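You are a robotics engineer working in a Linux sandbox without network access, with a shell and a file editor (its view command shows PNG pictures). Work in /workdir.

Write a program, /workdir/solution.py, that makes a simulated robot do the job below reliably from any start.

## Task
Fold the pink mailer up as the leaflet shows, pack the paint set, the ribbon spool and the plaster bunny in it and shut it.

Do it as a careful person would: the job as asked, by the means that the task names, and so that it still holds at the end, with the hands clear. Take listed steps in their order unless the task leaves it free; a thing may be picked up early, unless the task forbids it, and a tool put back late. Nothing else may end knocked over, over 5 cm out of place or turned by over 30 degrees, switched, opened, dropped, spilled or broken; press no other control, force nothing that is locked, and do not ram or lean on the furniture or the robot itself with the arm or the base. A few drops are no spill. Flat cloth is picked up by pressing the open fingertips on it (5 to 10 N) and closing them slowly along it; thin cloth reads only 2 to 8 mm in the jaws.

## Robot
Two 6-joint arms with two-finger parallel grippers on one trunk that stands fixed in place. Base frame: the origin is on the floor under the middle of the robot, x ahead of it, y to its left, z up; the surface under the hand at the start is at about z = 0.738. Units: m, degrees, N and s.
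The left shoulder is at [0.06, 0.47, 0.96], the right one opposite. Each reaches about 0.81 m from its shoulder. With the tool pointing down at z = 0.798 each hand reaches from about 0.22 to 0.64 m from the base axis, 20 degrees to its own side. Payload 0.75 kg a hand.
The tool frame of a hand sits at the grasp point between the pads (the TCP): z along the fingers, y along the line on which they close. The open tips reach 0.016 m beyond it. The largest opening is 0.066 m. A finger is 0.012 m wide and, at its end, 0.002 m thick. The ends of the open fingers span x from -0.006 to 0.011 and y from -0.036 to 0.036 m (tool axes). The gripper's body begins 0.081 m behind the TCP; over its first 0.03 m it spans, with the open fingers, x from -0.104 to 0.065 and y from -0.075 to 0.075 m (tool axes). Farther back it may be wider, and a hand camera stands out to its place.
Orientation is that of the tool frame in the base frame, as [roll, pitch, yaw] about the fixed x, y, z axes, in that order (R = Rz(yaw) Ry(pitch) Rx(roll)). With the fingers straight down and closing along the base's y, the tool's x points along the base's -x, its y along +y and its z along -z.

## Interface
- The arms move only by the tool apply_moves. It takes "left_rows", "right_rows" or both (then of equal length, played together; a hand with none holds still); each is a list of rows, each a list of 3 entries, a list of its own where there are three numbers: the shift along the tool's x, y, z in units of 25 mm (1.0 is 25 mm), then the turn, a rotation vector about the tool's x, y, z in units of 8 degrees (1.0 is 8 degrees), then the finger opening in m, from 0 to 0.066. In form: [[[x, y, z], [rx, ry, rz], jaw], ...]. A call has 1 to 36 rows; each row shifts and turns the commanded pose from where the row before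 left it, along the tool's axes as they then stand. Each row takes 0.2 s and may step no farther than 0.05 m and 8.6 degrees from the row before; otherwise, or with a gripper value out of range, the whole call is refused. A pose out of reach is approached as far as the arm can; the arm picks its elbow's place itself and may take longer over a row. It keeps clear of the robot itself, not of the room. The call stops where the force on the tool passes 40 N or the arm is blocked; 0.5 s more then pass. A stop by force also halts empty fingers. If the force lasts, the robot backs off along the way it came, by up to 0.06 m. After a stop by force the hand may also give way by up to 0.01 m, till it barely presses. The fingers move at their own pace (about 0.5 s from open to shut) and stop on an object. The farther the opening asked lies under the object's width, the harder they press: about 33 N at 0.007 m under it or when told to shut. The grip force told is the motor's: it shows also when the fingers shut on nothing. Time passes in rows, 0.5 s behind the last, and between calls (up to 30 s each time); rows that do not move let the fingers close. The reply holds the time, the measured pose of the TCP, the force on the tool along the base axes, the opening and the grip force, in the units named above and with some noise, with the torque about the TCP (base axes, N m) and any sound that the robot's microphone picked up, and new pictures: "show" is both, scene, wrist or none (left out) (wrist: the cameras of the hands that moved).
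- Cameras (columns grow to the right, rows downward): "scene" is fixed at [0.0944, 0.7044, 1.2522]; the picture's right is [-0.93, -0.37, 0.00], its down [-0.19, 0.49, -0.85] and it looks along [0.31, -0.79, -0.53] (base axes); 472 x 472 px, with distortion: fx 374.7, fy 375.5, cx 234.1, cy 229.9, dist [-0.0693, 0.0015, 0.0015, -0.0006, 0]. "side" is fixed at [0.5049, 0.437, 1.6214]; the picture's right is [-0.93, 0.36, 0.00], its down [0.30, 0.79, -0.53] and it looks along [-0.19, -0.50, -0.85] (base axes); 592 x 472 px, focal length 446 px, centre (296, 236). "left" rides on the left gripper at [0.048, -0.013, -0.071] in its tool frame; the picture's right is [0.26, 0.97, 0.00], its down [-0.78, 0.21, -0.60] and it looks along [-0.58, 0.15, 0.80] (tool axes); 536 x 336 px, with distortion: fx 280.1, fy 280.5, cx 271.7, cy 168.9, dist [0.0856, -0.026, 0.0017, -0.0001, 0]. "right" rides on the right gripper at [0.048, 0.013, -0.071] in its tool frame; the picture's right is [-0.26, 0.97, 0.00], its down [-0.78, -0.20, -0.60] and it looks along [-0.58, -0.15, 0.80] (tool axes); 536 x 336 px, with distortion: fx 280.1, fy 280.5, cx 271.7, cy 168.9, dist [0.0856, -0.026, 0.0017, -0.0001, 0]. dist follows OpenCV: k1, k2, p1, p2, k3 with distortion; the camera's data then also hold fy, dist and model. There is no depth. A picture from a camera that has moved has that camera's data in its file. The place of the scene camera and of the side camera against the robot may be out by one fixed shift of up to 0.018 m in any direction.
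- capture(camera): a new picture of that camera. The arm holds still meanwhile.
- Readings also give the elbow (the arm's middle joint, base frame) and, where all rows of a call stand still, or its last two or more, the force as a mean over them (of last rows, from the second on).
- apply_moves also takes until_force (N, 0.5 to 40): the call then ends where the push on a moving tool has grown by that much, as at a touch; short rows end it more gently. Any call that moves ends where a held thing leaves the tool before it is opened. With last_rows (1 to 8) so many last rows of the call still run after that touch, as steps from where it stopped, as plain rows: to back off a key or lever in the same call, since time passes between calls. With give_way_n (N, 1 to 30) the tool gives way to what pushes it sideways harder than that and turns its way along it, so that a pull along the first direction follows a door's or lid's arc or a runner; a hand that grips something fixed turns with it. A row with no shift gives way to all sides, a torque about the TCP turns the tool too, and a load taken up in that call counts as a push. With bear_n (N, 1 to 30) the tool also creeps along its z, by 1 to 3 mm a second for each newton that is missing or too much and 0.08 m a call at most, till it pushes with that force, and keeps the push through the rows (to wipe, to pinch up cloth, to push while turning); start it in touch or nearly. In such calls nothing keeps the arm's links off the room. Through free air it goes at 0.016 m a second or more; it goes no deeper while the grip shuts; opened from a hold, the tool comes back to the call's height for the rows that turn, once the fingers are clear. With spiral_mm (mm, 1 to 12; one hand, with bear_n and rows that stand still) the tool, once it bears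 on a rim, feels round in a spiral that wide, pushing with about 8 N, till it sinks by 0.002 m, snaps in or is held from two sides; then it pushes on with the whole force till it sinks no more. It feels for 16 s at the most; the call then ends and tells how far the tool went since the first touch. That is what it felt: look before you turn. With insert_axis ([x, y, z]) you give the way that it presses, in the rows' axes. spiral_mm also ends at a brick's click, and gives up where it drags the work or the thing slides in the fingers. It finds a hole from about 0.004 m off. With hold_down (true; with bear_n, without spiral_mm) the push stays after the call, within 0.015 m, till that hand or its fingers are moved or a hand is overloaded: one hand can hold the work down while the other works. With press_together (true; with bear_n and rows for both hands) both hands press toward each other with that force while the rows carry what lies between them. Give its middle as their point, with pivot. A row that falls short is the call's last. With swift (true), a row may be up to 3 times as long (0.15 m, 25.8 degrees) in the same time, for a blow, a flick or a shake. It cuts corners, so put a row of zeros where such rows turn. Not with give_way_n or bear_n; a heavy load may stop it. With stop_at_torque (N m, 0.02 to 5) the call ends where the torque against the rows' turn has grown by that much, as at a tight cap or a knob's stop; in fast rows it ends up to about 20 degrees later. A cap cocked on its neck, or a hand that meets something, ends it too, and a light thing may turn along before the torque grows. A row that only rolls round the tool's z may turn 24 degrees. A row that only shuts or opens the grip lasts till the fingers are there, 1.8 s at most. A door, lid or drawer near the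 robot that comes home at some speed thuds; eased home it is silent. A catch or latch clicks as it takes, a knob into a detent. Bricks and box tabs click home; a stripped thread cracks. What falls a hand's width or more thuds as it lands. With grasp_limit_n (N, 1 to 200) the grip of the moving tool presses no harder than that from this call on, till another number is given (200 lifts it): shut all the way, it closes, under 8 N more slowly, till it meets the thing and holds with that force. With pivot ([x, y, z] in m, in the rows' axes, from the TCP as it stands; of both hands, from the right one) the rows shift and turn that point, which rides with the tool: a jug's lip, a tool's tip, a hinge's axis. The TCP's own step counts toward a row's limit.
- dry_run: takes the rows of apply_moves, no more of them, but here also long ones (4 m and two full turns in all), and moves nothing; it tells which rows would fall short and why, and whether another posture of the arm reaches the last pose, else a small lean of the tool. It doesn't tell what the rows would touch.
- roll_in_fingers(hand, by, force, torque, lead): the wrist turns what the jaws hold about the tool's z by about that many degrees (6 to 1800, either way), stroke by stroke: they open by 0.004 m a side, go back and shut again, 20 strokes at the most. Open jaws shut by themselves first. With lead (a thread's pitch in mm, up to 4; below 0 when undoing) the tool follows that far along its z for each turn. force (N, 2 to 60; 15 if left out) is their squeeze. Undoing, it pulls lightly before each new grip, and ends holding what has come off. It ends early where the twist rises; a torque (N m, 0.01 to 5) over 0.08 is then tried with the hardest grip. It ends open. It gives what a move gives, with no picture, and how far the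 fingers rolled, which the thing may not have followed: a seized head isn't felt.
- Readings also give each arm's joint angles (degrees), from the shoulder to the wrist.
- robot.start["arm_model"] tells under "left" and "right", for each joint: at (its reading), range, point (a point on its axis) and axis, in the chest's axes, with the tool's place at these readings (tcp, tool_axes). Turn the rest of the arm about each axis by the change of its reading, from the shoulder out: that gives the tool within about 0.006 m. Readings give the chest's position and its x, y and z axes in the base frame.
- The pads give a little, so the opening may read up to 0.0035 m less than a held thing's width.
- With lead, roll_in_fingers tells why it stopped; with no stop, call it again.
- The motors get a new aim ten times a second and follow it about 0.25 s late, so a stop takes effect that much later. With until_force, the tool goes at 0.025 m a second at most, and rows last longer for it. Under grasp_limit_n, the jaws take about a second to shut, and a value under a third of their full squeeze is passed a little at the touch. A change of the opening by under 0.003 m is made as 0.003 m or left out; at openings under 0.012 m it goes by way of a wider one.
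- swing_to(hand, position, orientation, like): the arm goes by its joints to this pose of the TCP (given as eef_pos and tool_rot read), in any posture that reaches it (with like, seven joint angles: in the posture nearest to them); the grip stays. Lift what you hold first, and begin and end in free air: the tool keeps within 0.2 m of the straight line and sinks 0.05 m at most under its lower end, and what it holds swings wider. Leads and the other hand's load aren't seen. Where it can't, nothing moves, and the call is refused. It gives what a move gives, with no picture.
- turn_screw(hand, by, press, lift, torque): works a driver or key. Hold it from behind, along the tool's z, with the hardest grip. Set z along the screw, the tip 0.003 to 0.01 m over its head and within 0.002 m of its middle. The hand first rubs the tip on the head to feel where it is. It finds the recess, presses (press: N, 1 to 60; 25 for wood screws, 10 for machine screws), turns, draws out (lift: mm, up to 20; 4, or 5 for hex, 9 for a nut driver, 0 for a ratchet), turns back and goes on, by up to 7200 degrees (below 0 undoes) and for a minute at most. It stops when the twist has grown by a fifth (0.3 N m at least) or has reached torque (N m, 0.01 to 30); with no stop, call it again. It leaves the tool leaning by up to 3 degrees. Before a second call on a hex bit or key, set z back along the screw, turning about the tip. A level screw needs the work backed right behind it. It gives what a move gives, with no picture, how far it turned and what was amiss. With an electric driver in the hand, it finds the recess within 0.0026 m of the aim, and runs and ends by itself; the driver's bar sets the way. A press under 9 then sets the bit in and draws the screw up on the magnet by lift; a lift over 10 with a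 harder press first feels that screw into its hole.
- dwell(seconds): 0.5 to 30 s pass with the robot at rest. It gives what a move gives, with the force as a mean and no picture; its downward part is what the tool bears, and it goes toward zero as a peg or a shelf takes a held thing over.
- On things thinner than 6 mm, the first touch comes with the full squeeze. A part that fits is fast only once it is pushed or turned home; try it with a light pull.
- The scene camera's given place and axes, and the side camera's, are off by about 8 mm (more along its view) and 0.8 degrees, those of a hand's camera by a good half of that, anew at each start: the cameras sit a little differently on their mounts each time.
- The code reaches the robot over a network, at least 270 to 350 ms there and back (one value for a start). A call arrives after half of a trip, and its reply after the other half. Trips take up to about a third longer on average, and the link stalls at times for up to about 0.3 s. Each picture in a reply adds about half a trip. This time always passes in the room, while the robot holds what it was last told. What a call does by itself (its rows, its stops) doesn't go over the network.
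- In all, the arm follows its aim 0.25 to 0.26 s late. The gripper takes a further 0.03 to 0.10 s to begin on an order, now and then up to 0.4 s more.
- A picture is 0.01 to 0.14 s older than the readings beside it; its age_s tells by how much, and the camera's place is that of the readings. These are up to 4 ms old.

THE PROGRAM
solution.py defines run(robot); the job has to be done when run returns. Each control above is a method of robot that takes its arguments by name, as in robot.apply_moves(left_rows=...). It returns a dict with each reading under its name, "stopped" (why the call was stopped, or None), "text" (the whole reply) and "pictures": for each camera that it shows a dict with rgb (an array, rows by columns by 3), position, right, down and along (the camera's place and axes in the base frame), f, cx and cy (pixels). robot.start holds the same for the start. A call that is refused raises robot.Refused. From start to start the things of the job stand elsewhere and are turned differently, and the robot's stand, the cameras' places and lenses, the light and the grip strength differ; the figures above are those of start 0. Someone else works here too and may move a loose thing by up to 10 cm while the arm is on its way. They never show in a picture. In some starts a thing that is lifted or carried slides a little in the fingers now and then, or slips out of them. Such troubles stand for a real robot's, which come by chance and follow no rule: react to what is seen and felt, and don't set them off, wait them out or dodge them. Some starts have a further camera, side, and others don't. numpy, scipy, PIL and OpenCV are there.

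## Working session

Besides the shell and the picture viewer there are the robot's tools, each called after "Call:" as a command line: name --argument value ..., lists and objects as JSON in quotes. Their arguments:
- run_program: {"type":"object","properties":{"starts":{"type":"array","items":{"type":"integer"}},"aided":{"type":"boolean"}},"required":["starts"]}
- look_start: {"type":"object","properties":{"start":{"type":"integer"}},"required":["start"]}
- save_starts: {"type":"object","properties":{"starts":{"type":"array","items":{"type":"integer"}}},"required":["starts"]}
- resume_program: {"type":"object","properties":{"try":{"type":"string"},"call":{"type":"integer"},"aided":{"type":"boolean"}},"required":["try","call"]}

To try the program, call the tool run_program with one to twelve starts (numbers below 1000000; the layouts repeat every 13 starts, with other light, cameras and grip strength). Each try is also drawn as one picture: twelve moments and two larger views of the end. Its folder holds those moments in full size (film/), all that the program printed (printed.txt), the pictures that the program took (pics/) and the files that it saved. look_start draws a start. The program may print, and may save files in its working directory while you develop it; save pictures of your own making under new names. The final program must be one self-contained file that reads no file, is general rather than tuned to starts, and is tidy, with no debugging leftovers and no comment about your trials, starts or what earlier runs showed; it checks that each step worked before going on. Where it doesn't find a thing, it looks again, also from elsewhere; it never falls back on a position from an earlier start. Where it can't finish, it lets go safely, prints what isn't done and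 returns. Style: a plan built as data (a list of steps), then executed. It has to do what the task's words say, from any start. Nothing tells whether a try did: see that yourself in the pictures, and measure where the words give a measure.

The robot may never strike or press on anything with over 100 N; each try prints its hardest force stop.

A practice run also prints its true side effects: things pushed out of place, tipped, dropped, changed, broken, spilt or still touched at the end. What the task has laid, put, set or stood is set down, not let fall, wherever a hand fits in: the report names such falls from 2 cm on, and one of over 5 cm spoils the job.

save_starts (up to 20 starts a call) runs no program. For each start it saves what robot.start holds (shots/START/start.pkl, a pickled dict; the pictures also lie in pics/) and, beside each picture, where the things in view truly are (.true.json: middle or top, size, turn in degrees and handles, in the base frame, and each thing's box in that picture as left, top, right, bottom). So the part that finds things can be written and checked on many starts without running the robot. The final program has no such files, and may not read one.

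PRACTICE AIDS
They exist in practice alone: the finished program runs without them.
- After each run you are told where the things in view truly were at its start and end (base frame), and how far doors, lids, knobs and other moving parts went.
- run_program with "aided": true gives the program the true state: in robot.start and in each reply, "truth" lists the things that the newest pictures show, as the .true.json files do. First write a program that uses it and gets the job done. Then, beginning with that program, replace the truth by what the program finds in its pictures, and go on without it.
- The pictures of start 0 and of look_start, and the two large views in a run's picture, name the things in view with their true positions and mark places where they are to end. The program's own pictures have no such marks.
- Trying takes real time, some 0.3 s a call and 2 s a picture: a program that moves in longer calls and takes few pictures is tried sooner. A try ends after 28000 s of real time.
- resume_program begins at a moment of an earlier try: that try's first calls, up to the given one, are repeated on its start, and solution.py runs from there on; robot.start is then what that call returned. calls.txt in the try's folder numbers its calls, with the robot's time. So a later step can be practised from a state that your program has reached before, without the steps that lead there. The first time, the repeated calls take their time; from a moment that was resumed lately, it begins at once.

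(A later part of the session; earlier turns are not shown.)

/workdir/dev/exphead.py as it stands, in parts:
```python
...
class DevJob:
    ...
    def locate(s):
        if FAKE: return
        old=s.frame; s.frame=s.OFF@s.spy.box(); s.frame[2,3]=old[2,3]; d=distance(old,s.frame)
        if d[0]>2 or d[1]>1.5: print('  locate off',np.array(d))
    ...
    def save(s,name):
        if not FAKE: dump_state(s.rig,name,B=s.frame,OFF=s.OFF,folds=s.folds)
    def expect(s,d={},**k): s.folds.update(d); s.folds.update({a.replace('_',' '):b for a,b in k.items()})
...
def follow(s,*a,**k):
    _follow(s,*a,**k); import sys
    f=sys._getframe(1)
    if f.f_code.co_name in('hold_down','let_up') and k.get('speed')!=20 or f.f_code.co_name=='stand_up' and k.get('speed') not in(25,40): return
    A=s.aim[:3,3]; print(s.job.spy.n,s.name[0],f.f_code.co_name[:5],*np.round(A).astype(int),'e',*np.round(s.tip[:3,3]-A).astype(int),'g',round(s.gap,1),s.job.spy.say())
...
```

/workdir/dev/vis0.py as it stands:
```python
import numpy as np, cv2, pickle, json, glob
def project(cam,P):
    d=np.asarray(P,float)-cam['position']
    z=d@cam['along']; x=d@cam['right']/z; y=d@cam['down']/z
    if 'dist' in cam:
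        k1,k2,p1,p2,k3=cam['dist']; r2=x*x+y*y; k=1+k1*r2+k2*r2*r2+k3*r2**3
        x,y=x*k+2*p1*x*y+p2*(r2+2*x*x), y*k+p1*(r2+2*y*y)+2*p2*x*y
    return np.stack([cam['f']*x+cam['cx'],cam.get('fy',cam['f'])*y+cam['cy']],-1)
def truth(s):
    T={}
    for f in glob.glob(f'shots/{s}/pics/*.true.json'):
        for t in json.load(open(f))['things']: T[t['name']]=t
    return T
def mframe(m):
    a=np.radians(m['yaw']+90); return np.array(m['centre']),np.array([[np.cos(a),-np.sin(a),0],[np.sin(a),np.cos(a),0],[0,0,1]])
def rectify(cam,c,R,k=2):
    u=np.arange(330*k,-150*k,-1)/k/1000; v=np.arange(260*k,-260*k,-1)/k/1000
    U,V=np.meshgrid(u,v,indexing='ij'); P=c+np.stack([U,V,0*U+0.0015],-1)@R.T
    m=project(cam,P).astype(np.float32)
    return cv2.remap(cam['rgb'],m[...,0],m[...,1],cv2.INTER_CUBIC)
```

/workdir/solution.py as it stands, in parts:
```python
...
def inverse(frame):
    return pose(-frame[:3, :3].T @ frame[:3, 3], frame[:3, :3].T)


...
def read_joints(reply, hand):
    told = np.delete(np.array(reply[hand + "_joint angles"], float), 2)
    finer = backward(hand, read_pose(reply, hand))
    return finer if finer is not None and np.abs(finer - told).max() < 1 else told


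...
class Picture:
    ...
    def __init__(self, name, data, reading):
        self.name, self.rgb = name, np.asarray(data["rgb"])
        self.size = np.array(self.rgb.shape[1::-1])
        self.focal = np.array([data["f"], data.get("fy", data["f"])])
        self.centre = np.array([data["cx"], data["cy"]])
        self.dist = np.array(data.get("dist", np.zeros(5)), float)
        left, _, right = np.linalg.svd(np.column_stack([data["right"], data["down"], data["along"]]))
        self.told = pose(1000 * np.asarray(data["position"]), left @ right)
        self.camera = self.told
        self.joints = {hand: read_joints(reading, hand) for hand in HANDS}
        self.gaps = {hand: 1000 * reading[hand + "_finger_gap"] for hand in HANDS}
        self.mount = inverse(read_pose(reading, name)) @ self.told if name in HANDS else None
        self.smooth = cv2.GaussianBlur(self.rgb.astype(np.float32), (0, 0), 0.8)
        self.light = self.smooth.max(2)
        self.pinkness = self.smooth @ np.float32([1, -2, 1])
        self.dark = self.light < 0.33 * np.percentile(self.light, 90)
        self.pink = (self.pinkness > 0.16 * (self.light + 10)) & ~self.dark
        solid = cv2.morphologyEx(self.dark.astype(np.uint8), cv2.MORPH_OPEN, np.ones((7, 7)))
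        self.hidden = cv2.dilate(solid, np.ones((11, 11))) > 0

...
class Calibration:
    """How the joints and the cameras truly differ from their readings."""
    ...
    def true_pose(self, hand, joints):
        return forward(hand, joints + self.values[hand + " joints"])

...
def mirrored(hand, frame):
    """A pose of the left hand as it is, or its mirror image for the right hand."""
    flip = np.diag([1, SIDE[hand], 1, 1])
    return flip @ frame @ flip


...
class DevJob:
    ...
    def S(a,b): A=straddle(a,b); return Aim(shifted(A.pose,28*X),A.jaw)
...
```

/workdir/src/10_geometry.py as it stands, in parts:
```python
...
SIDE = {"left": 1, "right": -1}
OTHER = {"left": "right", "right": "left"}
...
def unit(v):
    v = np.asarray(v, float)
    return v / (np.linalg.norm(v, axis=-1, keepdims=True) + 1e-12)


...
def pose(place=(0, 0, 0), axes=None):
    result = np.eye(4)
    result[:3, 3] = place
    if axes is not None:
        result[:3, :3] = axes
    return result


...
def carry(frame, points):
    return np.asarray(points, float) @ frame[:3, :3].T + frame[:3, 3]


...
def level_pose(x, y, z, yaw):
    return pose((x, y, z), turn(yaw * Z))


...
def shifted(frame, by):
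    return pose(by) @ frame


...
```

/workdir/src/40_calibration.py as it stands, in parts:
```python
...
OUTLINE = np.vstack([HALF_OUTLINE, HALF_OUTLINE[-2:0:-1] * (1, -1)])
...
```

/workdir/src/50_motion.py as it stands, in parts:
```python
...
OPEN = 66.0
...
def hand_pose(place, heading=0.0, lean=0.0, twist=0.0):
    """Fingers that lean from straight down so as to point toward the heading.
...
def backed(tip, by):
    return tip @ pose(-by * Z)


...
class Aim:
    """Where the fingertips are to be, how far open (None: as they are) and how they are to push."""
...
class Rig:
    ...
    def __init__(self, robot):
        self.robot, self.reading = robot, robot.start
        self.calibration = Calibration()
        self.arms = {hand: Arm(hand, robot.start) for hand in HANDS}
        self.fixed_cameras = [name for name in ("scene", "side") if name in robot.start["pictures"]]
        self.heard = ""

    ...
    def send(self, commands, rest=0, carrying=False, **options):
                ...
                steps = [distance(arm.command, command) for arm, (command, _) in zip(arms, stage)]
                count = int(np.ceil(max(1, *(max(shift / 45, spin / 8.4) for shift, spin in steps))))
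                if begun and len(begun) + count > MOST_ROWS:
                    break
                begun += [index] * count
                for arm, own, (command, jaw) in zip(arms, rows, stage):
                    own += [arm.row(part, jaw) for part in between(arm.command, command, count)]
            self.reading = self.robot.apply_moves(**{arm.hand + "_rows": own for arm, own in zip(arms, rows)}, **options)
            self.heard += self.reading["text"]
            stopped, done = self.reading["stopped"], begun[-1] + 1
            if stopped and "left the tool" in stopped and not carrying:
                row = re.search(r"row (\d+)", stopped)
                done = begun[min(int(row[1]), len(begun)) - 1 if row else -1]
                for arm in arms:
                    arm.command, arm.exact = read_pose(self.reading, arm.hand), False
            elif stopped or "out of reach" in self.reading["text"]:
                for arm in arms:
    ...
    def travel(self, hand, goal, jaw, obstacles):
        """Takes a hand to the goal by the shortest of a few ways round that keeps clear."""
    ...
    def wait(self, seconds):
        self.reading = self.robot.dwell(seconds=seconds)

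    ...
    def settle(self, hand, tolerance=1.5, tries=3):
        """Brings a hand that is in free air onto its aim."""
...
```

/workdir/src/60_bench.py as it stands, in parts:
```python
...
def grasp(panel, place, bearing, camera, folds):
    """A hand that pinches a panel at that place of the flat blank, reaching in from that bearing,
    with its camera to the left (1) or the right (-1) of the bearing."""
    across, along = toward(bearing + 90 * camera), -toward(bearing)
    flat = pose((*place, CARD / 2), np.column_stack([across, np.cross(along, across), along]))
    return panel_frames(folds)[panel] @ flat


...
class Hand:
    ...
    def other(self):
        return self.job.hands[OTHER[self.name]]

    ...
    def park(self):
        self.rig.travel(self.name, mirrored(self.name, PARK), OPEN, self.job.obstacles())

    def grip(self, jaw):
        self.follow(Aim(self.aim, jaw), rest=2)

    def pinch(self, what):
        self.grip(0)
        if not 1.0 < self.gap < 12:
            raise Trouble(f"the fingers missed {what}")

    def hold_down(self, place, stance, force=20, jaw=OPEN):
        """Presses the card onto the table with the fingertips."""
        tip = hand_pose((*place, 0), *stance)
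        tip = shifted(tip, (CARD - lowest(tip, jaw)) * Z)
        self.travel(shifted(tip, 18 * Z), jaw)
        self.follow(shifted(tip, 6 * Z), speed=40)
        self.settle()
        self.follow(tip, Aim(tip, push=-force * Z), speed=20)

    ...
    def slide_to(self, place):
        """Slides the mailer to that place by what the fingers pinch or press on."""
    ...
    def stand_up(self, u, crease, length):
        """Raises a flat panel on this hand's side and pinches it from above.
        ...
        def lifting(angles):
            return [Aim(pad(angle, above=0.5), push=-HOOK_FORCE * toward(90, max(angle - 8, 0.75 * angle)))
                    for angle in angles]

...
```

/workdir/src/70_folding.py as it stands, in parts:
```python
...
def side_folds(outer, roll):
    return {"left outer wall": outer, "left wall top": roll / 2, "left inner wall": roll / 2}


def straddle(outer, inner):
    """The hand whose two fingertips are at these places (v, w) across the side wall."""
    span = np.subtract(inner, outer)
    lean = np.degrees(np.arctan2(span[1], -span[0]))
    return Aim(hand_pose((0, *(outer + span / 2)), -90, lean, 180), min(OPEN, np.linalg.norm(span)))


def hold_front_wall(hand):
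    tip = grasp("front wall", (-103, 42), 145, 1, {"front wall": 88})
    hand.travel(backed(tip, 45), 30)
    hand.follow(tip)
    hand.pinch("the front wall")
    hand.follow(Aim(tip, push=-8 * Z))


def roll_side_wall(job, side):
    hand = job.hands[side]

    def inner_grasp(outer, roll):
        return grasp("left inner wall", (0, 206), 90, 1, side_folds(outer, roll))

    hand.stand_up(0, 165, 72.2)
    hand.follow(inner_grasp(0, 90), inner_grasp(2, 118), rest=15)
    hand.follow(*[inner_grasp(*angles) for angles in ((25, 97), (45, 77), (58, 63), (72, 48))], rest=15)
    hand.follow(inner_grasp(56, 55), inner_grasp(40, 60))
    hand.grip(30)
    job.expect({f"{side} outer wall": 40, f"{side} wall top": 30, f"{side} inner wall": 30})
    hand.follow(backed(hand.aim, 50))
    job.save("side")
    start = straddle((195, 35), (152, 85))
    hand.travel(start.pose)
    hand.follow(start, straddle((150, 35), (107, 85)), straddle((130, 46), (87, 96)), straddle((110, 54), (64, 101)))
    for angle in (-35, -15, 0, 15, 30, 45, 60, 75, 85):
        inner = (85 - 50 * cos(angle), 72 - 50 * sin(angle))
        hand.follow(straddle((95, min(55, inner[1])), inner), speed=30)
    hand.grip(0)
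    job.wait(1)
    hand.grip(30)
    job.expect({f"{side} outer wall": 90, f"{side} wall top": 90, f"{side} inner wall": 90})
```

Call:
resume_program --try "038_start9" --call 203 --aided true

```text
start 9: the program ran to its end; ended at 572 s after 24 calls; force stops 0; side effects: kit box left roll is still touched; kit box left inner is still touched; picture: runs/049_start9/film.png
truly, at the start (base frame, m): pink mailer middle [0.335, -0.019, 0.742], turned -77.0 degrees; paint set middle [0.558, -0.388, 0.757], turned -171.0 degrees; pink mailer inside top [0.339, -0.018, 0.744], turned -77.0 degrees; ribbon spool middle [0.55, -0.318, 0.756], turned -174.0 degrees; plaster bunny middle [0.566, -0.468, 0.776], turned -84.0 degrees; pink mailer back wall middle [0.426, 0.001, 0.742], turned to -0.0 degrees (shut 90.0, open 0.0); pink mailer left outer wall middle [0.307, 0.106, 0.742], turned to -0.0 degrees (shut 90.0, open 0.0); pink mailer left back ear middle [0.4, 0.114, 0.742], turned to 0.0 degrees (shut 90.0, open 0.0); pink mailer front wall middle [0.244, -0.04, 0.742], turned to 0.0 degrees (shut 90.0, open 0.0); pink mailer left wall top middle [0.299, 0.143, 0.742], turned to 0.0 degrees (shut 90.0, open 0.0); pink mailer left front ear middle [0.22, 0.074, 0.742], turned to -0.0 degrees (shut 90.0, open 0.0); pink mailer right outer wall middle [0.363, -0.144, 0.742], turned to -0.0 degrees (shut 90.0, open 0.0); pink mailer right back ear middle [0.45, -0.113, 0.742], turned to 0.0 degrees (shut 90.0, open 0.0); pink mailer lid middle [0.516, 0.021, 0.742], turned to -0.0 degrees (shut 90.0, open 0.0); pink mailer left inner wall middle [0.291, 0.179, 0.742], turned to 0.0 degrees (shut 90.0, open 0.0); pink mailer right front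 ear middle [0.27, -0.153, 0.742], turned to -0.0 degrees (shut 90.0, open 0.0)
truly, at the end (base frame, m): pink mailer middle [0.371, -0.035, 0.749], turned -88.0 degrees; paint set middle [0.558, -0.388, 0.757], turned -171.0 degrees; pink mailer inside top [0.375, -0.034, 0.75], turned -88.0 degrees; ribbon spool middle [0.55, -0.318, 0.756], turned -174.0 degrees; plaster bunny middle [0.566, -0.468, 0.776], turned -84.0 degrees; pink mailer left back ear middle [0.409, 0.057, 0.781], turned to 89.1 degrees (shut 90.0, open 0.0); pink mailer left wall top middle [0.376, 0.059, 0.82], turned to 46.3 degrees (shut 90.0, open 0.0); pink mailer left inner wall middle [0.374, 0.036, 0.795], turned to 98.4 degrees (shut 90.0, open 0.0); pink mailer left outer wall middle [0.372, 0.06, 0.783], turned to 87.9 degrees (shut 90.0, open 0.0); pink mailer left front ear middle [0.338, 0.055, 0.786], turned to 89.3 degrees (shut 90.0, open 0.0); pink mailer left lid wing middle [0.5, 0.077, 0.819], turned to -11.8 degrees (shut 90.0, open 0.0); pink mailer back wall middle [0.438, -0.033, 0.776], turned to 81.9 degrees (shut 90.0, open 0.0); pink mailer front wall middle [0.315, -0.036, 0.789], turned to 87.8 degrees (shut 90.0, open 0.0); pink mailer lid middle [0.502, -0.031, 0.824], turned to -61.0 degrees (shut 90.0, open 0.0); pink mailer right back ear middle [0.415, -0.124, 0.781], turned to 87.3 degrees (shut 90.0, open 0.0); pink mailer right front ear middle [0.344, -0.127, 0.787], turned to 86.3 degrees (shut 90.0, open 0.0)
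truly, parts that move: pink mailer back wall turns from 90 (shut) to 0 (open) degrees: -0 at the start, -0 to 82.1 on the way, 81.9 at the end; pink mailer left outer wall turns from 90 (shut) to 0 (open) degrees: -0 at the start, -0 to 90.4 on the way, 87.9 at the end; pink mailer left back ear turns from 90 (shut) to 0 (open) degrees: 0 at the start, 0 to 90 on the way, 89.1 at the end; pink mailer front wall turns from 90 (shut) to 0 (open) degrees: 0 at the start, 0 to 87.8 on the way, 87.8 at the end; pink mailer left wall top turns from 90 (shut) to 0 (open) degrees: 0 at the start, 0 to 60.7 on the way, 46.3 at the end; pink mailer left front ear turns from 90 (shut) to 0 (open) degrees: -0 at the start, -0 to 90.1 on the way, 89.3 at the end; pink mailer right outer wall turns from 90 (shut) to 0 (open) degrees: -0 at the start, -0 to 0.2 on the way, 0.2 at the end; pink mailer right back ear turns from 90 (shut) to 0 (open) degrees: 0 at the start, 0 to 87.4 on the way, 87.3 at the end
```

```bash
cd /workdir && ./out
```

```text
/workdir/runs/049_start9/
205 l body 28 97 70 e 2 3 -1 g 45.1 @383,1,2 BW79 FW88 LBE89 LFE89 LIW60 LLW-12 LOW87 LWT6 L-62 RBE87 RFE86 RLW-13 TF-1
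206 l body 28 89 38 e 3 -5 7 g 18.9 @383,0,2 LBE90 LFE90 LIW128 LOW90 LWT28
207 l grip 28 89 38 e 3 -2 7 g 14.4 BW80 LIW124 LWT40
208 r body -60 41 45 e 0 0 0 g 1.9 LWT42
209 r grip -60 41 45 e 0 1 0 g 30.1 @384,0,2 LWT50
210 r body -61 67 82 e 1 -2 7 g 30.1 @384,-1,2 BW81 LWT54
  locate off [2.2 0. ]
216 r body -33 -88 79 e -4 1 -3 g 0.0 @393,-26,1 BW82 LIW120 LWT60 L-61
== state top at call 217
218 r body -33 -88 75 e 1 -1 1 g 0.0 @392,-26,1
     [-0.8, 2.0, 4.0] 8.0 24.8
219 r body -33 -88 75 e 1 -1 1 g 0.0 
     [-1.2, -2.2, 8.4] 8.0 24.8
220 r body -33 -88 75 e 1 -1 0 g 0.0 
     [-1.6, -2.7, 11.3] 8.0 24.9
221 r body -33 -88 75 e 1 -1 0 g 0.0 
     [-0.4, 2.4, 17.7] 8.0 24.9
222 r body -33 -88 75 e 1 -1 0 g 0.0 LIW119
     [-2.3, -5.4, 22.6] 8.0 24.6
223 r body -33 -88 75 e 1 -2 0 g 0.0 t1 LWT61
     [0.2, 4.7, 26.9] 8.0 24.8
224 r body -33 -88 75 e 1 -2 0 g 0.0 
     [-0.6, 2.3, 31.0] 8.0 24.7
225 r body -43 -88 90 e 1 7 -14 g 0.0 @380,-34,1 t0
226 l grip 21 90 38 e -3 -7 7 g 49.9 @371,-35,2 t6 LBE89 LFE89 LIW98 LOW88 LWT46
  wait 1 
== state one at call 227
```

```bash
cd /workdir && cat > dev/exp.py <<'E'
STATE='049_start9/state_top.pkl'
def body(job):
    hand=job.left; other=job.right
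    def P(): print('    ',rig.reading['right_contact_force'],round(hand.gap,1),rig.reading['left_grasp_force'])
    T=hand_pose((-33,-88,75),-5,46,88)
    other.follow(Aim(T,push=-5*Z),rest=2); P()
    hand.grip(12)
    for f in (5,10,15,20,25,30):
        other.follow(Aim(T,push=-f*Z),rest=10); P()
    other.follow(Aim(T,push=-20*Z))
    hand.grip(0); job.wait(3); hand.grip(30)
    other.follow(T,shifted(T,15*Z));  job.wait(1); job.save('one')
E
./mk
```

```text
calls 14 okVET self.follow(Aim(self.aim, jaw), rest=2) | hands=6@0 /1
VET _follow(s,*a,**k); import sys | hands=3@4 /5
```

Call:
resume_program --try "049_start9" --call 217 --aided true

```text
start 9: the program ran to its end; ended at 590 s after 14 calls; force stops 0; side effects: kit box left roll is still touched; picture: runs/050_start9/film.png
truly, at the start (base frame, m): pink mailer middle [0.335, -0.019, 0.742], turned -77.0 degrees; paint set middle [0.558, -0.388, 0.757], turned -171.0 degrees; pink mailer inside top [0.339, -0.018, 0.744], turned -77.0 degrees; ribbon spool middle [0.55, -0.318, 0.756], turned -174.0 degrees; plaster bunny middle [0.566, -0.468, 0.776], turned -84.0 degrees; pink mailer back wall middle [0.426, 0.001, 0.742], turned to -0.0 degrees (shut 90.0, open 0.0); pink mailer left outer wall middle [0.307, 0.106, 0.742], turned to -0.0 degrees (shut 90.0, open 0.0); pink mailer left back ear middle [0.4, 0.114, 0.742], turned to 0.0 degrees (shut 90.0, open 0.0); pink mailer front wall middle [0.244, -0.04, 0.742], turned to 0.0 degrees (shut 90.0, open 0.0); pink mailer left wall top middle [0.299, 0.143, 0.742], turned to 0.0 degrees (shut 90.0, open 0.0); pink mailer left front ear middle [0.22, 0.074, 0.742], turned to -0.0 degrees (shut 90.0, open 0.0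); pink mailer right outer wall middle [0.363, -0.144, 0.742], turned to -0.0 degrees (shut 90.0, open 0.0); pink mailer right back ear middle [0.45, -0.113, 0.742], turned to 0.0 degrees (shut 90.0, open 0.0); pink mailer lid middle [0.516, 0.021, 0.742], turned to -0.0 degrees (shut 90.0, open 0.0); pink mailer left inner wall middle [0.291, 0.179, 0.742], turned to 0.0 degrees (shut 90.0, open 0.0); pink mailer right front ear middle [0.27, -0.153, 0.742], turned to -0.0 degrees (shut 90.0, open 0.0)
truly, at the end (base frame, m): pink mailer middle [0.377, -0.028, 0.753], turned -89.0 degrees; paint set middle [0.558, -0.388, 0.757], turned -171.0 degrees; pink mailer inside top [0.381, -0.028, 0.754], turned -89.0 degrees; ribbon spool middle [0.55, -0.318, 0.756], turned -174.0 degrees; plaster bunny middle [0.566, -0.468, 0.776], turned -84.0 degrees; pink mailer left back ear middle [0.414, 0.063, 0.781], turned to 89.5 degrees (shut 90.0, open 0.0); pink mailer left wall top middle [0.387, 0.062, 0.822], turned to 80.5 degrees (shut 90.0, open 0.0); pink mailer left inner wall middle [0.381, 0.058, 0.789], turned to 98.8 degrees (shut 90.0, open 0.0); pink mailer left outer wall middle [0.381, 0.065, 0.787], turned to 89.7 degrees (shut 90.0, open 0.0); pink mailer left front ear middle [0.348, 0.061, 0.793], turned to 89.5 degrees (shut 90.0, open 0.0); pink mailer left lid wing middle [0.504, 0.082, 0.821], turned to -11.8 degrees (shut 90.0, open 0.0); pink mailer back wall middle [0.442, -0.027, 0.776], turned to 87.7 degrees (shut 90.0, open 0.0); pink mailer front wall middle [0.324, -0.029, 0.798], turned to 88.0 degrees (shut 90.0, open 0.0); pink mailer lid middle [0.505, -0.026, 0.826], turned to -61.1 degrees (shut 90.0, open 0.0); pink mailer right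 back ear middle [0.418, -0.119, 0.781], turned to 87.3 degrees (shut 90.0, open 0.0); pink mailer tuck flap middle [0.59, -0.024, 0.85], turned to -0.7 degrees (shut 90.0, open 0.0)
truly, parts that move: pink mailer back wall turns from 90 (shut) to 0 (open) degrees: -0 at the start, -0 to 87.7 on the way, 87.7 at the end; pink mailer left outer wall turns from 90 (shut) to 0 (open) degrees: -0 at the start, -0 to 90.4 on the way, 89.7 at the end; pink mailer left back ear turns from 90 (shut) to 0 (open) degrees: 0 at the start, 0 to 90 on the way, 89.5 at the end; pink mailer front wall turns from 90 (shut) to 0 (open) degrees: 0 at the start, 0 to 88 on the way, 88 at the end; pink mailer left wall top turns from 90 (shut) to 0 (open) degrees: 0 at the start, 0 to 80.5 on the way, 80.5 at the end; pink mailer left front ear turns from 90 (shut) to 0 (open) degrees: -0 at the start, -0 to 90.1 on the way, 89.5 at the end; pink mailer right outer wall turns from 90 (shut) to 0 (open) degrees: -0 at the start, -0 to 0.2 on the way, 0.2 at the end; pink mailer right back ear turns from 90 (shut) to 0 (open) degrees: 0 at the start, 0 to 87.4 on the way, 87.3 at the end
```

```bash
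cd /workdir && ./out
```

```text
/workdir/runs/050_start9/
218 r body -33 -88 75 e 1 -1 0 g 0.0 @392,-26,1 BW82 FW88 LBE90 LFE90 LIW120 LLW-12 LOW90 LWT60 L-61 RBE87 RFE86 RLW-13 TF-1
     [-0.4, 2.9, 8.7] 8.0 25.0
219 l grip 21 90 38 e 5 1 5 g 11.2 LIW115
220 r body -33 -88 75 e 1 -1 0 g 0.0 
     [0.4, 1.5, 8.3] 10.9 2.7
221 r body -33 -88 75 e 1 -1 0 g 0.0 @391,-26,1 LIW114 LWT62
     [-1.8, -1.8, 14.0] 10.9 1.9
222 r body -33 -88 75 e 1 -1 -1 g 0.0 LIW110 LWT66
     [-0.6, 2.0, 16.3] 10.6 1.1
223 r body -33 -88 75 e 1 -1 -1 g 0.0 BW83 LIW108 LWT70
     [-2.2, -3.9, 22.9] 10.6 1.2
224 r body -33 -88 75 e 2 -1 -1 g 0.0 
     [-0.1, 5.4, 26.6] 10.6 1.4
225 r body -33 -88 75 e 2 -1 -1 g 0.0 
     [-2.5, -5.9, 31.1] 10.6 1.6
226 r body -33 -88 75 e 2 -1 -1 g 0.0 
227 l grip 21 90 38 e 5 2 5 g 8.6 FW87 LIW109 LWT71
  wait 3 
   ! 229 heard: click, click
229 l grip 21 90 38 e 2 -2 4 g 30.4 FW88 LIW99 LWT80
230 r body -33 -88 90 e -1 2 -1 g 0.0 @377,-28,1 t11 BW88
  wait 1 t10
== state one at call 231
```

```bash
cd /workdir
python3 - <<'E'
import sys; sys.path.insert(0,'dev')
from vis0 import *
for s in range(13):
    T=truth(s)
    if s==0: print([k for k in T if 'mailer' not in k], T['paint set'], T['plaster bunny'])
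    print(s,*[f"{k[:6]}({1000*t['centre'][0]:.0f},{1000*t['centre'][1]:.0f},{t['yaw']:.0f})" for k,t in sorted(T.items()) if 'mailer ' not in k and 'centre' in t], 'side' in pickle.load(open(f'shots/{s}/start.pkl','rb'))['pictures'])
E
cat tmp/mont.py; ls tmp | head -80
```

```text
['paint set', 'ribbon spool', 'plaster bunny', 'packing tray'] {'name': 'paint set', 'centre': [0.538, -0.316, 0.754], 'size': [0.08, 0.03, 0.022], 'yaw': 131.0, 'tilt': 0, 'foot_top_z': [0.743, 0.765]} {'name': 'plaster bunny', 'centre': [0.474, -0.365, 0.773], 'size': [0.058, 0.037, 0.059], 'yaw': -142.0, 'tilt': 0, 'foot_top_z': [0.743, 0.802]}
0 packin(534,-319,128) paint (538,-316,131) pink m(276,-6,-108) plaste(474,-365,-142) ribbon(593,-273,128) True
1 packin(463,-346,180) paint (463,-341,-177) pink m(308,37,-105) plaste(462,-421,-90) ribbon(463,-271,180) True
2 packin(390,-372,-41) paint (387,-375,-38) pink m(322,16,-62) plaste(440,-316,49) ribbon(341,-428,-41) True
3 paint (438,-365,91) pink m(274,-3,-116) plaste(358,-361,178) ribbon(508,-368,88) True
4 packin(441,-345,-165) paint (439,-340,-162) pink m(327,54,-63) plaste(460,-417,-75) ribbon(421,-273,-165) True
5 packin(532,-294,-18) paint (530,-299,-15) pink m(294,76,-78) plaste(555,-223,72) ribbon(508,-365,-18) True
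6 paint (623,-117,-123) pink m(300,119,-64) plaste(688,-164,-36) ribbon(567,-76,-126) True
7 packin(522,-306,129) paint (526,-303,132) pink m(316,-9,-98) plaste(463,-353,-141) ribbon(580,-259,129) True
8 paint (510,-332,47) pink m(320,16,-110) plaste(455,-273,134) ribbon(558,-382,44) True
9 paint (558,-388,-171) pink m(335,-19,-77) plaste(566,-468,-84) ribbon(550,-318,-174) True
10 paint (467,-315,-106) pink m(318,-11,-118) plaste(543,-341,-19) ribbon(401,-293,-109) True
11 packin(431,-340,58) paint (435,-343,61) pink m(323,19,-57) plaste(368,-300,148) ribbon(494,-381,58) True
12 packin(426,-296,-77) paint (421,-297,-74) pink m(322,-1,-113) plaste(499,-280,13) ribbon(353,-313,-77) True
import sys
from PIL import Image, ImageDraw
def mont(files,out,cols=4,scale=1.0,labels=None):
    ims=[Image.open(f).convert('RGB') if isinstance(f,str) else Image.fromarray(f) for f in files]
    w=int(max(i.width for i in ims)*scale);h=int(max(i.height for i in ims)*scale)
    rows=(len(ims)+cols-1)//cols
    M=Image.new('RGB',(w*cols,h*rows))
    for k,i in enumerate(ims):
        i=i.resize((int(i.width*scale),int(i.height*scale)),Image.LANCZOS)
        d=ImageDraw.Draw(i); d.text((3,3),labels[k] if labels else (files[k].split('/')[-1] if isinstance(files[k],str) else str(k)),fill=(0,255,0))
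        M.paste(i,((k%cols)*w,(k//cols)*h))
    M.save(out)
if __name__=='__main__':
    mont(sys.argv[4:],sys.argv[1],int(sys.argv[2]),float(sys.argv[3]))
a.png
a.txt
b.png
cal.pkl
cal2.pkl
d1.py
leaf.png
log.pkl
mont.py
t.py
t2.py
```

```bash
cd /workdir && cat > dev/layouts.py <<'E'
import sys; sys.path[:0]=['/workdir/dev','/workdir']
from vis0 import truth
import numpy as np, cv2, solution as S
def tray(s):
    T=truth(s); sp=T['ribbon spool']; b=np.array(T['plaster bunny']['centre'])[:2]*1000; c=np.array(sp['centre'])[:2]*1000
    d=S.unit(b-c); n=np.array([-d[1],d[0]]); m=(b+c)/2
    return np.array([m+a*130*d+e*60*n for a,e in ((-1,-1),(-1,1),(1,1),(1,-1))]),[np.array(T[k]['centre'])[:2]*1000 for k in ('ribbon spool','paint set','plaster bunny')]
if __name__=='__main__':
    im=np.full((720,1000,3),255,np.uint8)
    def px(P): P=np.array(P,float).reshape(-1,2); return np.c_[400-P[:,1],820-P[:,0]].astype(np.int32)
    for x in range(100,900,100): cv2.line(im,*map(tuple,px([(x,400),(x,-600)]).tolist()),(220,220,220)); cv2.putText(im,str(x),tuple(px((x,400))[0].tolist()),0,0.4,(0,0,0))
    for y in range(-500,400,100): cv2.line(im,*map(tuple,px([(100,y),(820,y)]).tolist()),(220,220,220)); cv2.putText(im,str(y),tuple(px((805,y))[0].tolist()),0,0.4,(0,0,0))
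    rng=np.random.default_rng(1)
    for s in range(13):
        c=tuple(int(v) for v in rng.integers(0,200,3)); P,I=tray(s); cv2.polylines(im,[px(P)],True,c,1)
        for p,k in zip(I,'spb'): cv2.putText(im,f'{k}{s}',tuple((px(p)[0]+(-8,4)).tolist()),0,0.4,c)
        cv2.putText(im,str(s),tuple(px(P[P[:,1].argmax()])[0].tolist()),0,0.5,c)
    for pl,c in (((395,40,-8),(200,0,200)),((375,0,0),(0,0,255)),((318,102,24),(255,150,0))):
        cv2.polylines(im,[px(S.carry(S.level_pose(pl[0],pl[1],0,pl[2]),np.c_[S.OUTLINE,0*S.OUTLINE[:,0]])[:,:2])],True,c,1)
    cv2.line(im,*map(tuple,px([(230,-20),(600,-370)]).tolist()),(0,0,0))
    cv2.imwrite('/workdir/tmp/a.png',im)
E
python3 dev/layouts.py
```

```text
(no output)
```

View /workdir/tmp/a.png

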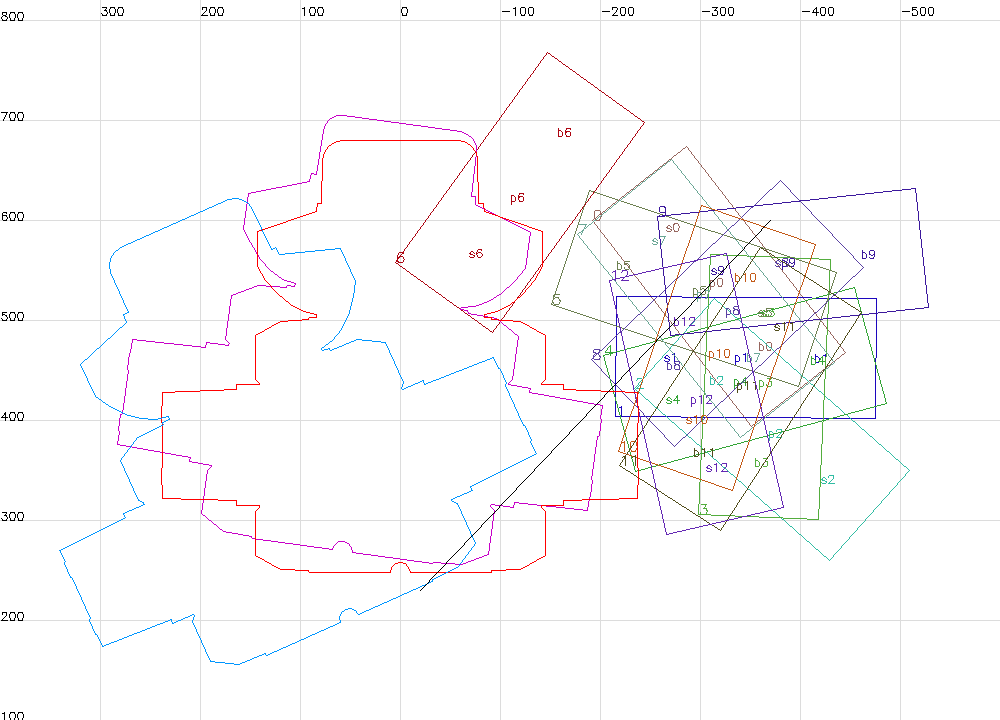

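```bash
cd /workdir && python3 - <<'E'
s=open('src/50_motion.py').read()
s=s.replace('self.heard = ""','self.clicks = 0').replace('self.heard += self.reading["text"]','self.clicks += self.reading["text"].count("click")')
open('src/50_motion.py','w').write(s)
s=open('src/70_folding.py').read()
a=s.index("def straddle(")
s=s[:a]+'''def straddle(outer, inner):
    """The hand whose two fingertips are at these places (v, w) across the side wall."""
    span = np.subtract(inner, outer)
    lean = np.degrees(np.arctan2(span[1], -span[0]))
    return Aim(hand_pose((30, *(outer + span / 2)), -90, lean, 180), min(OPEN, np.linalg.norm(span)))


def hold_front_wall(hand):
    tip = grasp("front wall", (-103, 42), 145, 1, {"front wall": 88})
    hand.travel(backed(tip, 45), 30)
    hand.follow(tip)
    hand.pinch("the front wall")
    hand.follow(Aim(tip, push=-8 * Z))


def raise_side_wall(job, side):
    hand = job.hands[side]

    def inner_grasp(outer, roll):
        return grasp("left inner wall", (0, 206), 90, 1, side_folds(outer, roll))

    hold_front_wall(hand.other)
    hand.other.slide_to((388, -35 * SIDE[side], 0))
    job.locate()
    hand.stand_up(0, 165, 72.2)
    hand.follow(inner_grasp(0, 90), inner_grasp(2, 110), rest=10)
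    hand.follow(*[inner_grasp(*angles) for angles in ((25, 82), (45, 58), (68, 34))], rest=10)
    hand.follow(inner_grasp(50, 42), inner_grasp(36, 48))
    job.expect({f"{side} outer wall": 35, f"{side} wall top": 0, f"{side} inner wall": 48})
    hand.let_go()


def roll_side_wall(job, side):
    hand = job.hands[side]
    start = straddle((215, 44), (183, 76))
    hand.travel(start.pose, start.jaw)
    hand.follow(straddle((167, 44), (135, 76)), straddle((136, 54), (104, 86)), straddle((113, 54), (81, 86)))
    hand.follow(*[straddle((96, min(54, w)), (v, w)) for v, w in ((60, 80), (56, 65), (58, 52), (66, 42), (76, 38), (83, 38))],
                speed=20)
    hand.grip(0)
    job.expect({f"{side} outer wall": 90, f"{side} wall top": 60, f"{side} inner wall": 120})


def lock_side_wall(job, side):
    hand, other = job.hands[side], job.hands[OTHER[side]]
    other.let_go()
    job.locate()
    top = hand_pose((-36, -89, 75), -5, 49, 88) @ pose((0, 3, 0))
    other.travel(shifted(top, (-6, 0, 12)), 6)
    other.follow(shifted(top, 5 * Z))
    other.settle()
    other.follow(top, Aim(top, push=-10 * Z), speed=20)
    heard = job.rig.clicks
    for force in (20, 22, 25):
        hand.grip(12)
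        other.follow(Aim(top, push=-force * Z), rest=10)
        hand.follow(Aim(hand.aim, 0), rest=10)
        hand.grip(14)
        if job.rig.clicks > heard:
            break
    hand.grip(36)
    job.expect({f"{side} wall top": 90, f"{side} inner wall": 90, "back wall": 88})
    other.follow(other.tip, shifted(other.tip, (-4, 0, 8)), backed(shifted(other.tip, 8 * Z), 40))
    hand.follow(backed(hand.aim, 55))
'''
open('src/70_folding.py','w').write(s)
s=open('src/60_bench.py').read()
s=s.replace('''    def hold_down(self''','''    def let_go(self, jaw=30, back=50):
        self.follow(self.tip)
        self.grip(jaw)
        self.follow(backed(self.aim, back), speed=100)

    def hold_down(self''')
open('src/60_bench.py','w').write(s)
E
cat > dev/exp.py <<'E'
STATE='034_start9/state_ears.pkl'
def body(job):
    job.expect(lid=-61); job.locate()
    for side in ('right','left'):
        raise_side_wall(job,side); job.save('r'+side); roll_side_wall(job,side); lock_side_wall(job,side); job.locate()
        job.hands[OTHER[side]].park(); job.save(side)
    job.left.park(); job.save('walls')
E
./mk
```

```text
calls 102 ok
```

Call:
resume_program --try "034_start9" --call 179 --aided true

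```text
start 9: the program ran to its end; ended at 506 s after 20 calls; force stops 0; side effects: kit box front is still touched; picture: runs/051_start9/film.png
truly, at the start (base frame, m): pink mailer middle [0.335, -0.019, 0.742], turned -77.0 degrees; paint set middle [0.558, -0.388, 0.757], turned -171.0 degrees; pink mailer inside top [0.339, -0.018, 0.744], turned -77.0 degrees; ribbon spool middle [0.55, -0.318, 0.756], turned -174.0 degrees; plaster bunny middle [0.566, -0.468, 0.776], turned -84.0 degrees; pink mailer back wall middle [0.426, 0.001, 0.742], turned to -0.0 degrees (shut 90.0, open 0.0); pink mailer left outer wall middle [0.307, 0.106, 0.742], turned to -0.0 degrees (shut 90.0, open 0.0); pink mailer left back ear middle [0.4, 0.114, 0.742], turned to 0.0 degrees (shut 90.0, open 0.0); pink mailer front wall middle [0.244, -0.04, 0.742], turned to 0.0 degrees (shut 90.0, open 0.0); pink mailer left wall top middle [0.299, 0.143, 0.742], turned to 0.0 degrees (shut 90.0, open 0.0); pink mailer left front ear middle [0.22, 0.074, 0.742], turned to -0.0 degrees (shut 90.0, open 0.0); pink mailer right outer wall middle [0.363, -0.144, 0.742], turned to -0.0 degrees (shut 90.0, open 0.0); pink mailer right back ear middle [0.45, -0.113, 0.742], turned to 0.0 degrees (shut 90.0, open 0.0); pink mailer lid middle [0.516, 0.021, 0.742], turned to -0.0 degrees (shut 90.0, open 0.0); pink mailer left inner wall middle [0.291, 0.179, 0.742], turned to 0.0 degrees (shut 90.0, open 0.0); pink mailer right front ear middle [0.27, -0.153, 0.742], turned to -0.0 degrees (shut 90.0, open 0.0)
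truly, at the end (base frame, m): pink mailer middle [0.388, 0.036, 0.743], turned -89.0 degrees; paint set middle [0.558, -0.388, 0.757], turned -171.0 degrees; pink mailer inside top [0.392, 0.036, 0.744], turned -89.0 degrees; ribbon spool middle [0.55, -0.318, 0.756], turned -174.0 degrees; plaster bunny middle [0.566, -0.468, 0.776], turned -84.0 degrees; pink mailer left front ear middle [0.353, 0.127, 0.776], turned to 87.4 degrees (shut 90.0, open 0.0); pink mailer right wall top middle [0.39, -0.13, 0.743], turned to 1.6 degrees (shut 90.0, open 0.0); pink mailer front wall middle [0.328, 0.035, 0.777], turned to 89.1 degrees (shut 90.0, open 0.0); pink mailer right inner wall middle [0.391, -0.167, 0.743], turned to -1.5 degrees (shut 90.0, open 0.0); pink mailer right outer wall middle [0.39, -0.092, 0.743], turned to 0.1 degrees (shut 90.0, open 0.0); pink mailer right front ear middle [0.356, -0.056, 0.776], turned to 86.2 degrees (shut 90.0, open 0.0); pink mailer right back ear middle [0.431, -0.054, 0.781], turned to 87.3 degrees (shut 90.0, open 0.0); pink mailer left outer wall middle [0.386, 0.164, 0.743], turned to 0.0 degrees (shut 90.0, open 0.0); pink mailer left back ear middle [0.428, 0.128, 0.781], turned to 86.9 degrees (shut 90.0, open 0.0); pink mailer left wall top middle [0.385, 0.202, 0.743], turned to 0.2 degrees (shut 90.0, open 0.0); pink mailer back wall middle [0.456, 0.037, 0.776], turned to 74.7 degrees (shut 90.0, open 0.0)
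truly, parts that move: pink mailer back wall turns from 90 (shut) to 0 (open) degrees: -0 at the start, -1 to 152.2 on the way, 74.7 at the end; pink mailer left outer wall turns from 90 (shut) to 0 (open) degrees: -0 at the start, -0 to 0.5 on the way, 0 at the end; pink mailer left back ear turns from 90 (shut) to 0 (open) degrees: 0 at the start, -48.3 to 151.1 on the way, 86.9 at the end; pink mailer front wall turns from 90 (shut) to 0 (open) degrees: 0 at the start, 0 to 148.3 on the way, 89.1 at the end; pink mailer left wall top turns from 90 (shut) to 0 (open) degrees: 0 at the start, 0 to 0.2 on the way, 0.2 at the end; pink mailer left front ear turns from 90 (shut) to 0 (open) degrees: -0 at the start, -48.5 to 151.8 on the way, 87.4 at the end; pink mailer right outer wall turns from 90 (shut) to 0 (open) degrees: -0 at the start, -0 to 1.3 on the way, 0.1 at the end; pink mailer right back ear turns from 90 (shut) to 0 (open) degrees: 0 at the start, -47.4 to 151.7 on the way, 87.3 at the end
```

```bash
cd /workdir && ./out
```

```text
/workdir/runs/051_start9/
182 l hold_ -61 42 45 e 0 2 -1 g 31.0 @382,2,3 BW80 FW88 LBE87 LFE88 LLW-12 L-62 RBE87 RFE86 RLW-13 TF-1
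183 l grip -61 42 45 e 0 1 -1 g 1.9 @383,1,3
184 l hold_ -61 42 45 e 1 -1 -1 g 1.9 @383,0,3
  locate off [2.8 0.8]
196 r stand 0 185 59 e -8 -13 3 g 53.8 @387,36,1 BW75 FW89 LFE87 L-60 RIW-2 RWT2
198 r stand 0 165 42 e 0 1 1 g 13.8 @388,36,1
199 r grip 0 165 42 e -2 2 -1 g 0.0 
~~~~~~~~~~~~~~^^^^^^^^^^
  File "solution.py", line 1065, in raise_side_wall
    hand.stand_up(0, 165, 72.2)
    ~~~~~~~~~~~~~^^^^^^^^^^^^^^
  File "solution.py", line 932, in stand_up
    self.pinch("the raised panel")
    ~~~~~~~~~~^^^^^^^^^^^^^^^^^^^^
  File "solution.py", line 856, in pinch
    raise Trouble(f"the fingers missed {what}")
<run_path>.Trouble: the fingers missed the raised panel
```

```bash
cd /workdir && cat > dev/lg.py <<'E'
"""lg.py run state from to hand: tip in true mailer frame per call"""
import pickle,numpy as np,sys
sys.path.insert(0,'/workdir')
import solution as S
run,state,a,b,h=sys.argv[1:6]
L=pickle.load(open(f'/workdir/runs/{run}/log.pkl','rb')); st=pickle.load(open('/workdir/runs/'+state,'rb'))
C=S.Calibration(); C.values=st['values']; T=dict(st['T']); old={}
for l in L:
    r=l['rep']
    for t in r.get('truth',[]): T[t['name'].replace('pink mailer ','')]=t
    if int(a)<=l['n']<=int(b):
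        m=T['pink mailer']; B=st['OFF']@S.level_pose(*(1000*np.array(m['centre'])-[0,0,1.5]),m['yaw']+90); B[2,3]=st['B'][2,3]
        tip,aim=(S.mirrored(h,S.inverse(B)@C.true_pose(h,q)) for q in (S.read_joints(r,h),l['arms'][h][0])); g=1000*r[h+'_finger_gap']
        now={''.join(w[0] for w in k.split()).upper():round(t['now']) for k,t in T.items() if 'now' in t}; now['z']=m['centre'][2]
        print(l['n'],'tip',tip[:3,3],'e',(tip-aim)[:3,3],'g',round(g,1),'fingers',S.carry(tip,[(0,g/2,0),(0,-g/2,0)])[:,1:].ravel(),r[h+'_contact_force'],{k:v for k,v in now.items() if old and old.get(k)!=v}); old=now
E
python3 dev/lg.py 051_start9 034_start9/state_ears.pkl 184 196 right;  python3 dev/lg.py 051_start9 034_start9/state_ears.pkl 184 188 left; python3 dev/lg.py 041_start9 034_start9/state_ears.pkl 185 194 left
```

```text
184 tip [-66.8 322.3 195.6] e [-1.4 -2.3  6.7] g 65.9 fingers [339.4 192.9 305.3 198.2] [6.9, 3.9, 0.6] {}
185 tip [-67.2 364.3 195.6] e [-1.5 -2.3  6.7] g 65.9 fingers [380.3 192.9 348.2 198.2] [6.6, 3.8, -0.3] {'BW': 75, 'L': -60, 'LFE': 87}
186 tip [-52.8 360.4 195.6] e [-1.5 -2.2  6.7] g 65.9 fingers [375.9 192.9 344.9 198.2] [6.5, 4.8, -0.3] {'FW': 89}
187 tip [ -1.5 208.8  27.8] e [-1.5  0.9 -1.2] g 65.9 fingers [241.5  23.9 176.1  31.8] [-6.1, -6.9, 3.3] {}
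188 tip [ -2.5 208.3  10.4] e [-2.5  0.3 -0.6] g 65.9 fingers [241.    6.4 175.6  14.4] [-1.1, -1.5, 3.6] {}
189 tip [ -0.5 207.6  10. ] e [-0.5 -0.4 -1. ] g 65.9 fingers [240.3   5.9 174.9  14.1] [-0.7, -0.7, 2.1] {}
190 tip [ -0.8 208.    7.5] e [-0.8  0.   0.9] g 65.9 fingers [240.7   3.5 175.3  11.6] [-0.9, -1.4, 3.1] {}
191 tip [ -0.6 208.    4.7] e [-0.6  0.1  0.6] g 65.9 fingers [240.7   0.7 175.3   8.8] [-1.2, -1.3, 3.1] {}
192 tip [ -0.6 208.6   4.2] e [-0.6  0.6  0.1] g 54.1 fingers [235.4   1.  181.7   7.4] [-2.1, -2.1, 3.3] {}
193 tip [ -2.1 207.7   8.6] e [ 2.6 -3.7  4.4] g 55.0 fingers [234.9   5.  180.4  12.2] [7.4, -2.1, -5.1] {'ROW': 1}
194 tip [ -1.6 207.   12.8] e [ 3.1 -4.1  4. ] g 55.4 fingers [234.5   9.1 179.6  16.6] [5.0, -3.8, -6.2] {'RWT': 2, 'RIW': 2}
195 tip [ -1.6 202.2  33.3] e [ 3.  -4.8  4.8] g 55.0 fingers [229.5  29.5 175.   37. ] [2.9, -7.4, -4.8] {'RWT': 11, 'RIW': 11}
196 tip [-11.9 172.9  62.5] e [ -7.7 -12.6   3.4] g 53.8 fingers [199.6  58.8 146.3  66.1] [0.4, -0.8, -5.3] {'ROW': 0, 'RWT': 2, 'RIW': -2}
184 tip [-60.8  43.5  44.5] e [ 0.6 -0.5 -1. ] g 1.9 fingers [43.5 44.5 43.5 44.6] [-2.9, 4.2, 9.7] {}
185 tip [-62.5  43.6  44.1] e [ 3.7  3.6 -1.4] g 1.9 fingers [43.6 44.  43.6 44.1] [4.6, -5.8, 1.3] {'BW': 75, 'L': -60, 'LFE': 87}
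186 tip [-61.5  43.   44. ] e [-2.6 -0.8 -1.5] g 1.9 fingers [43. 44. 43. 44.] [-5.2, 5.6, 14.5] {'FW': 89}
187 tip [-61.2  43.   43.9] e [-2.3 -0.8 -1.6] g 1.9 fingers [43.  43.9 43.  43.9] [-5.2, 5.4, 13.6] {}
188 tip [-61.2  42.9  43.9] e [-2.3 -0.9 -1.6] g 1.9 fingers [42.9 43.9 42.9 43.9] [-4.4, 5.1, 12.9] {}
185 tip [ -0.8 207.6  29. ] e [-0.8 -0.3  0. ] g 64.0 fingers [239.4  25.2 175.9  32.9] [-4.9, 5.0, 3.2] {}
186 tip [ -1.4 207.5  11.6] e [-1.4 -0.4  0.6] g 64.0 fingers [239.3   7.6 175.8  15.5] [0.9, 0.1, 3.3] {}
187 tip [ -0.  208.7  10.7] e [-0.   0.8 -0.3] g 64.0 fingers [240.5   6.8 177.   14.6] [-6.7, 3.3, 3.3] {}
188 tip [ -0.  209.1   6.2] e [-0.   1.1  0.2] g 64.0 fingers [240.8   2.3 177.3  10. ] [-4.8, 4.4, 3.3] {}
189 tip [  0.4 208.7   4.1] e [ 0.4  0.8 -0.5] g 64.0 fingers [240.5   0.2 177.    8. ] [-5.5, 4.2, 2.5] {}
190 tip [  1.1 209.7   3.8] e [ 1.1  1.7 -0.7] g 54.4 fingers [236.7   0.4 182.7   7.1] [-4.0, 4.3, 3.0] {}
191 tip [ -1.1 209.4   5.1] e [ 2.5 -2.   0.5] g 55.4 fingers [236.9   1.5 181.9   8.7] [8.0, 3.6, -4.7] {'LFE': 87, 'z': 0.743}
192 tip [  2.  209.6   8.6] e [ 1.9 -1.7 -0.2] g 55.0 fingers [236.9   5.2 182.3  12.1] [1.8, 7.7, -5.8] {'LOW': 2, 'z': 0.742}
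193 tip [ -0.9 204.8  29.6] e [ 2.7 -2.2  1.1] g 55.4 fingers [232.2  26.1 177.3  33.2] [2.4, 8.5, -4.8] {'LOW': 0, 'LIW': 10, 'LWT': 10}
194 tip [ -0.5 182.4  60.5] e [ 2.7 -3.2  1.4] g 54.7 fingers [209.5  56.9 155.3  64.1] [1.8, 5.5, -2.2] {'LIW': 39, 'LWT': 15, 'z': 0.743}
```

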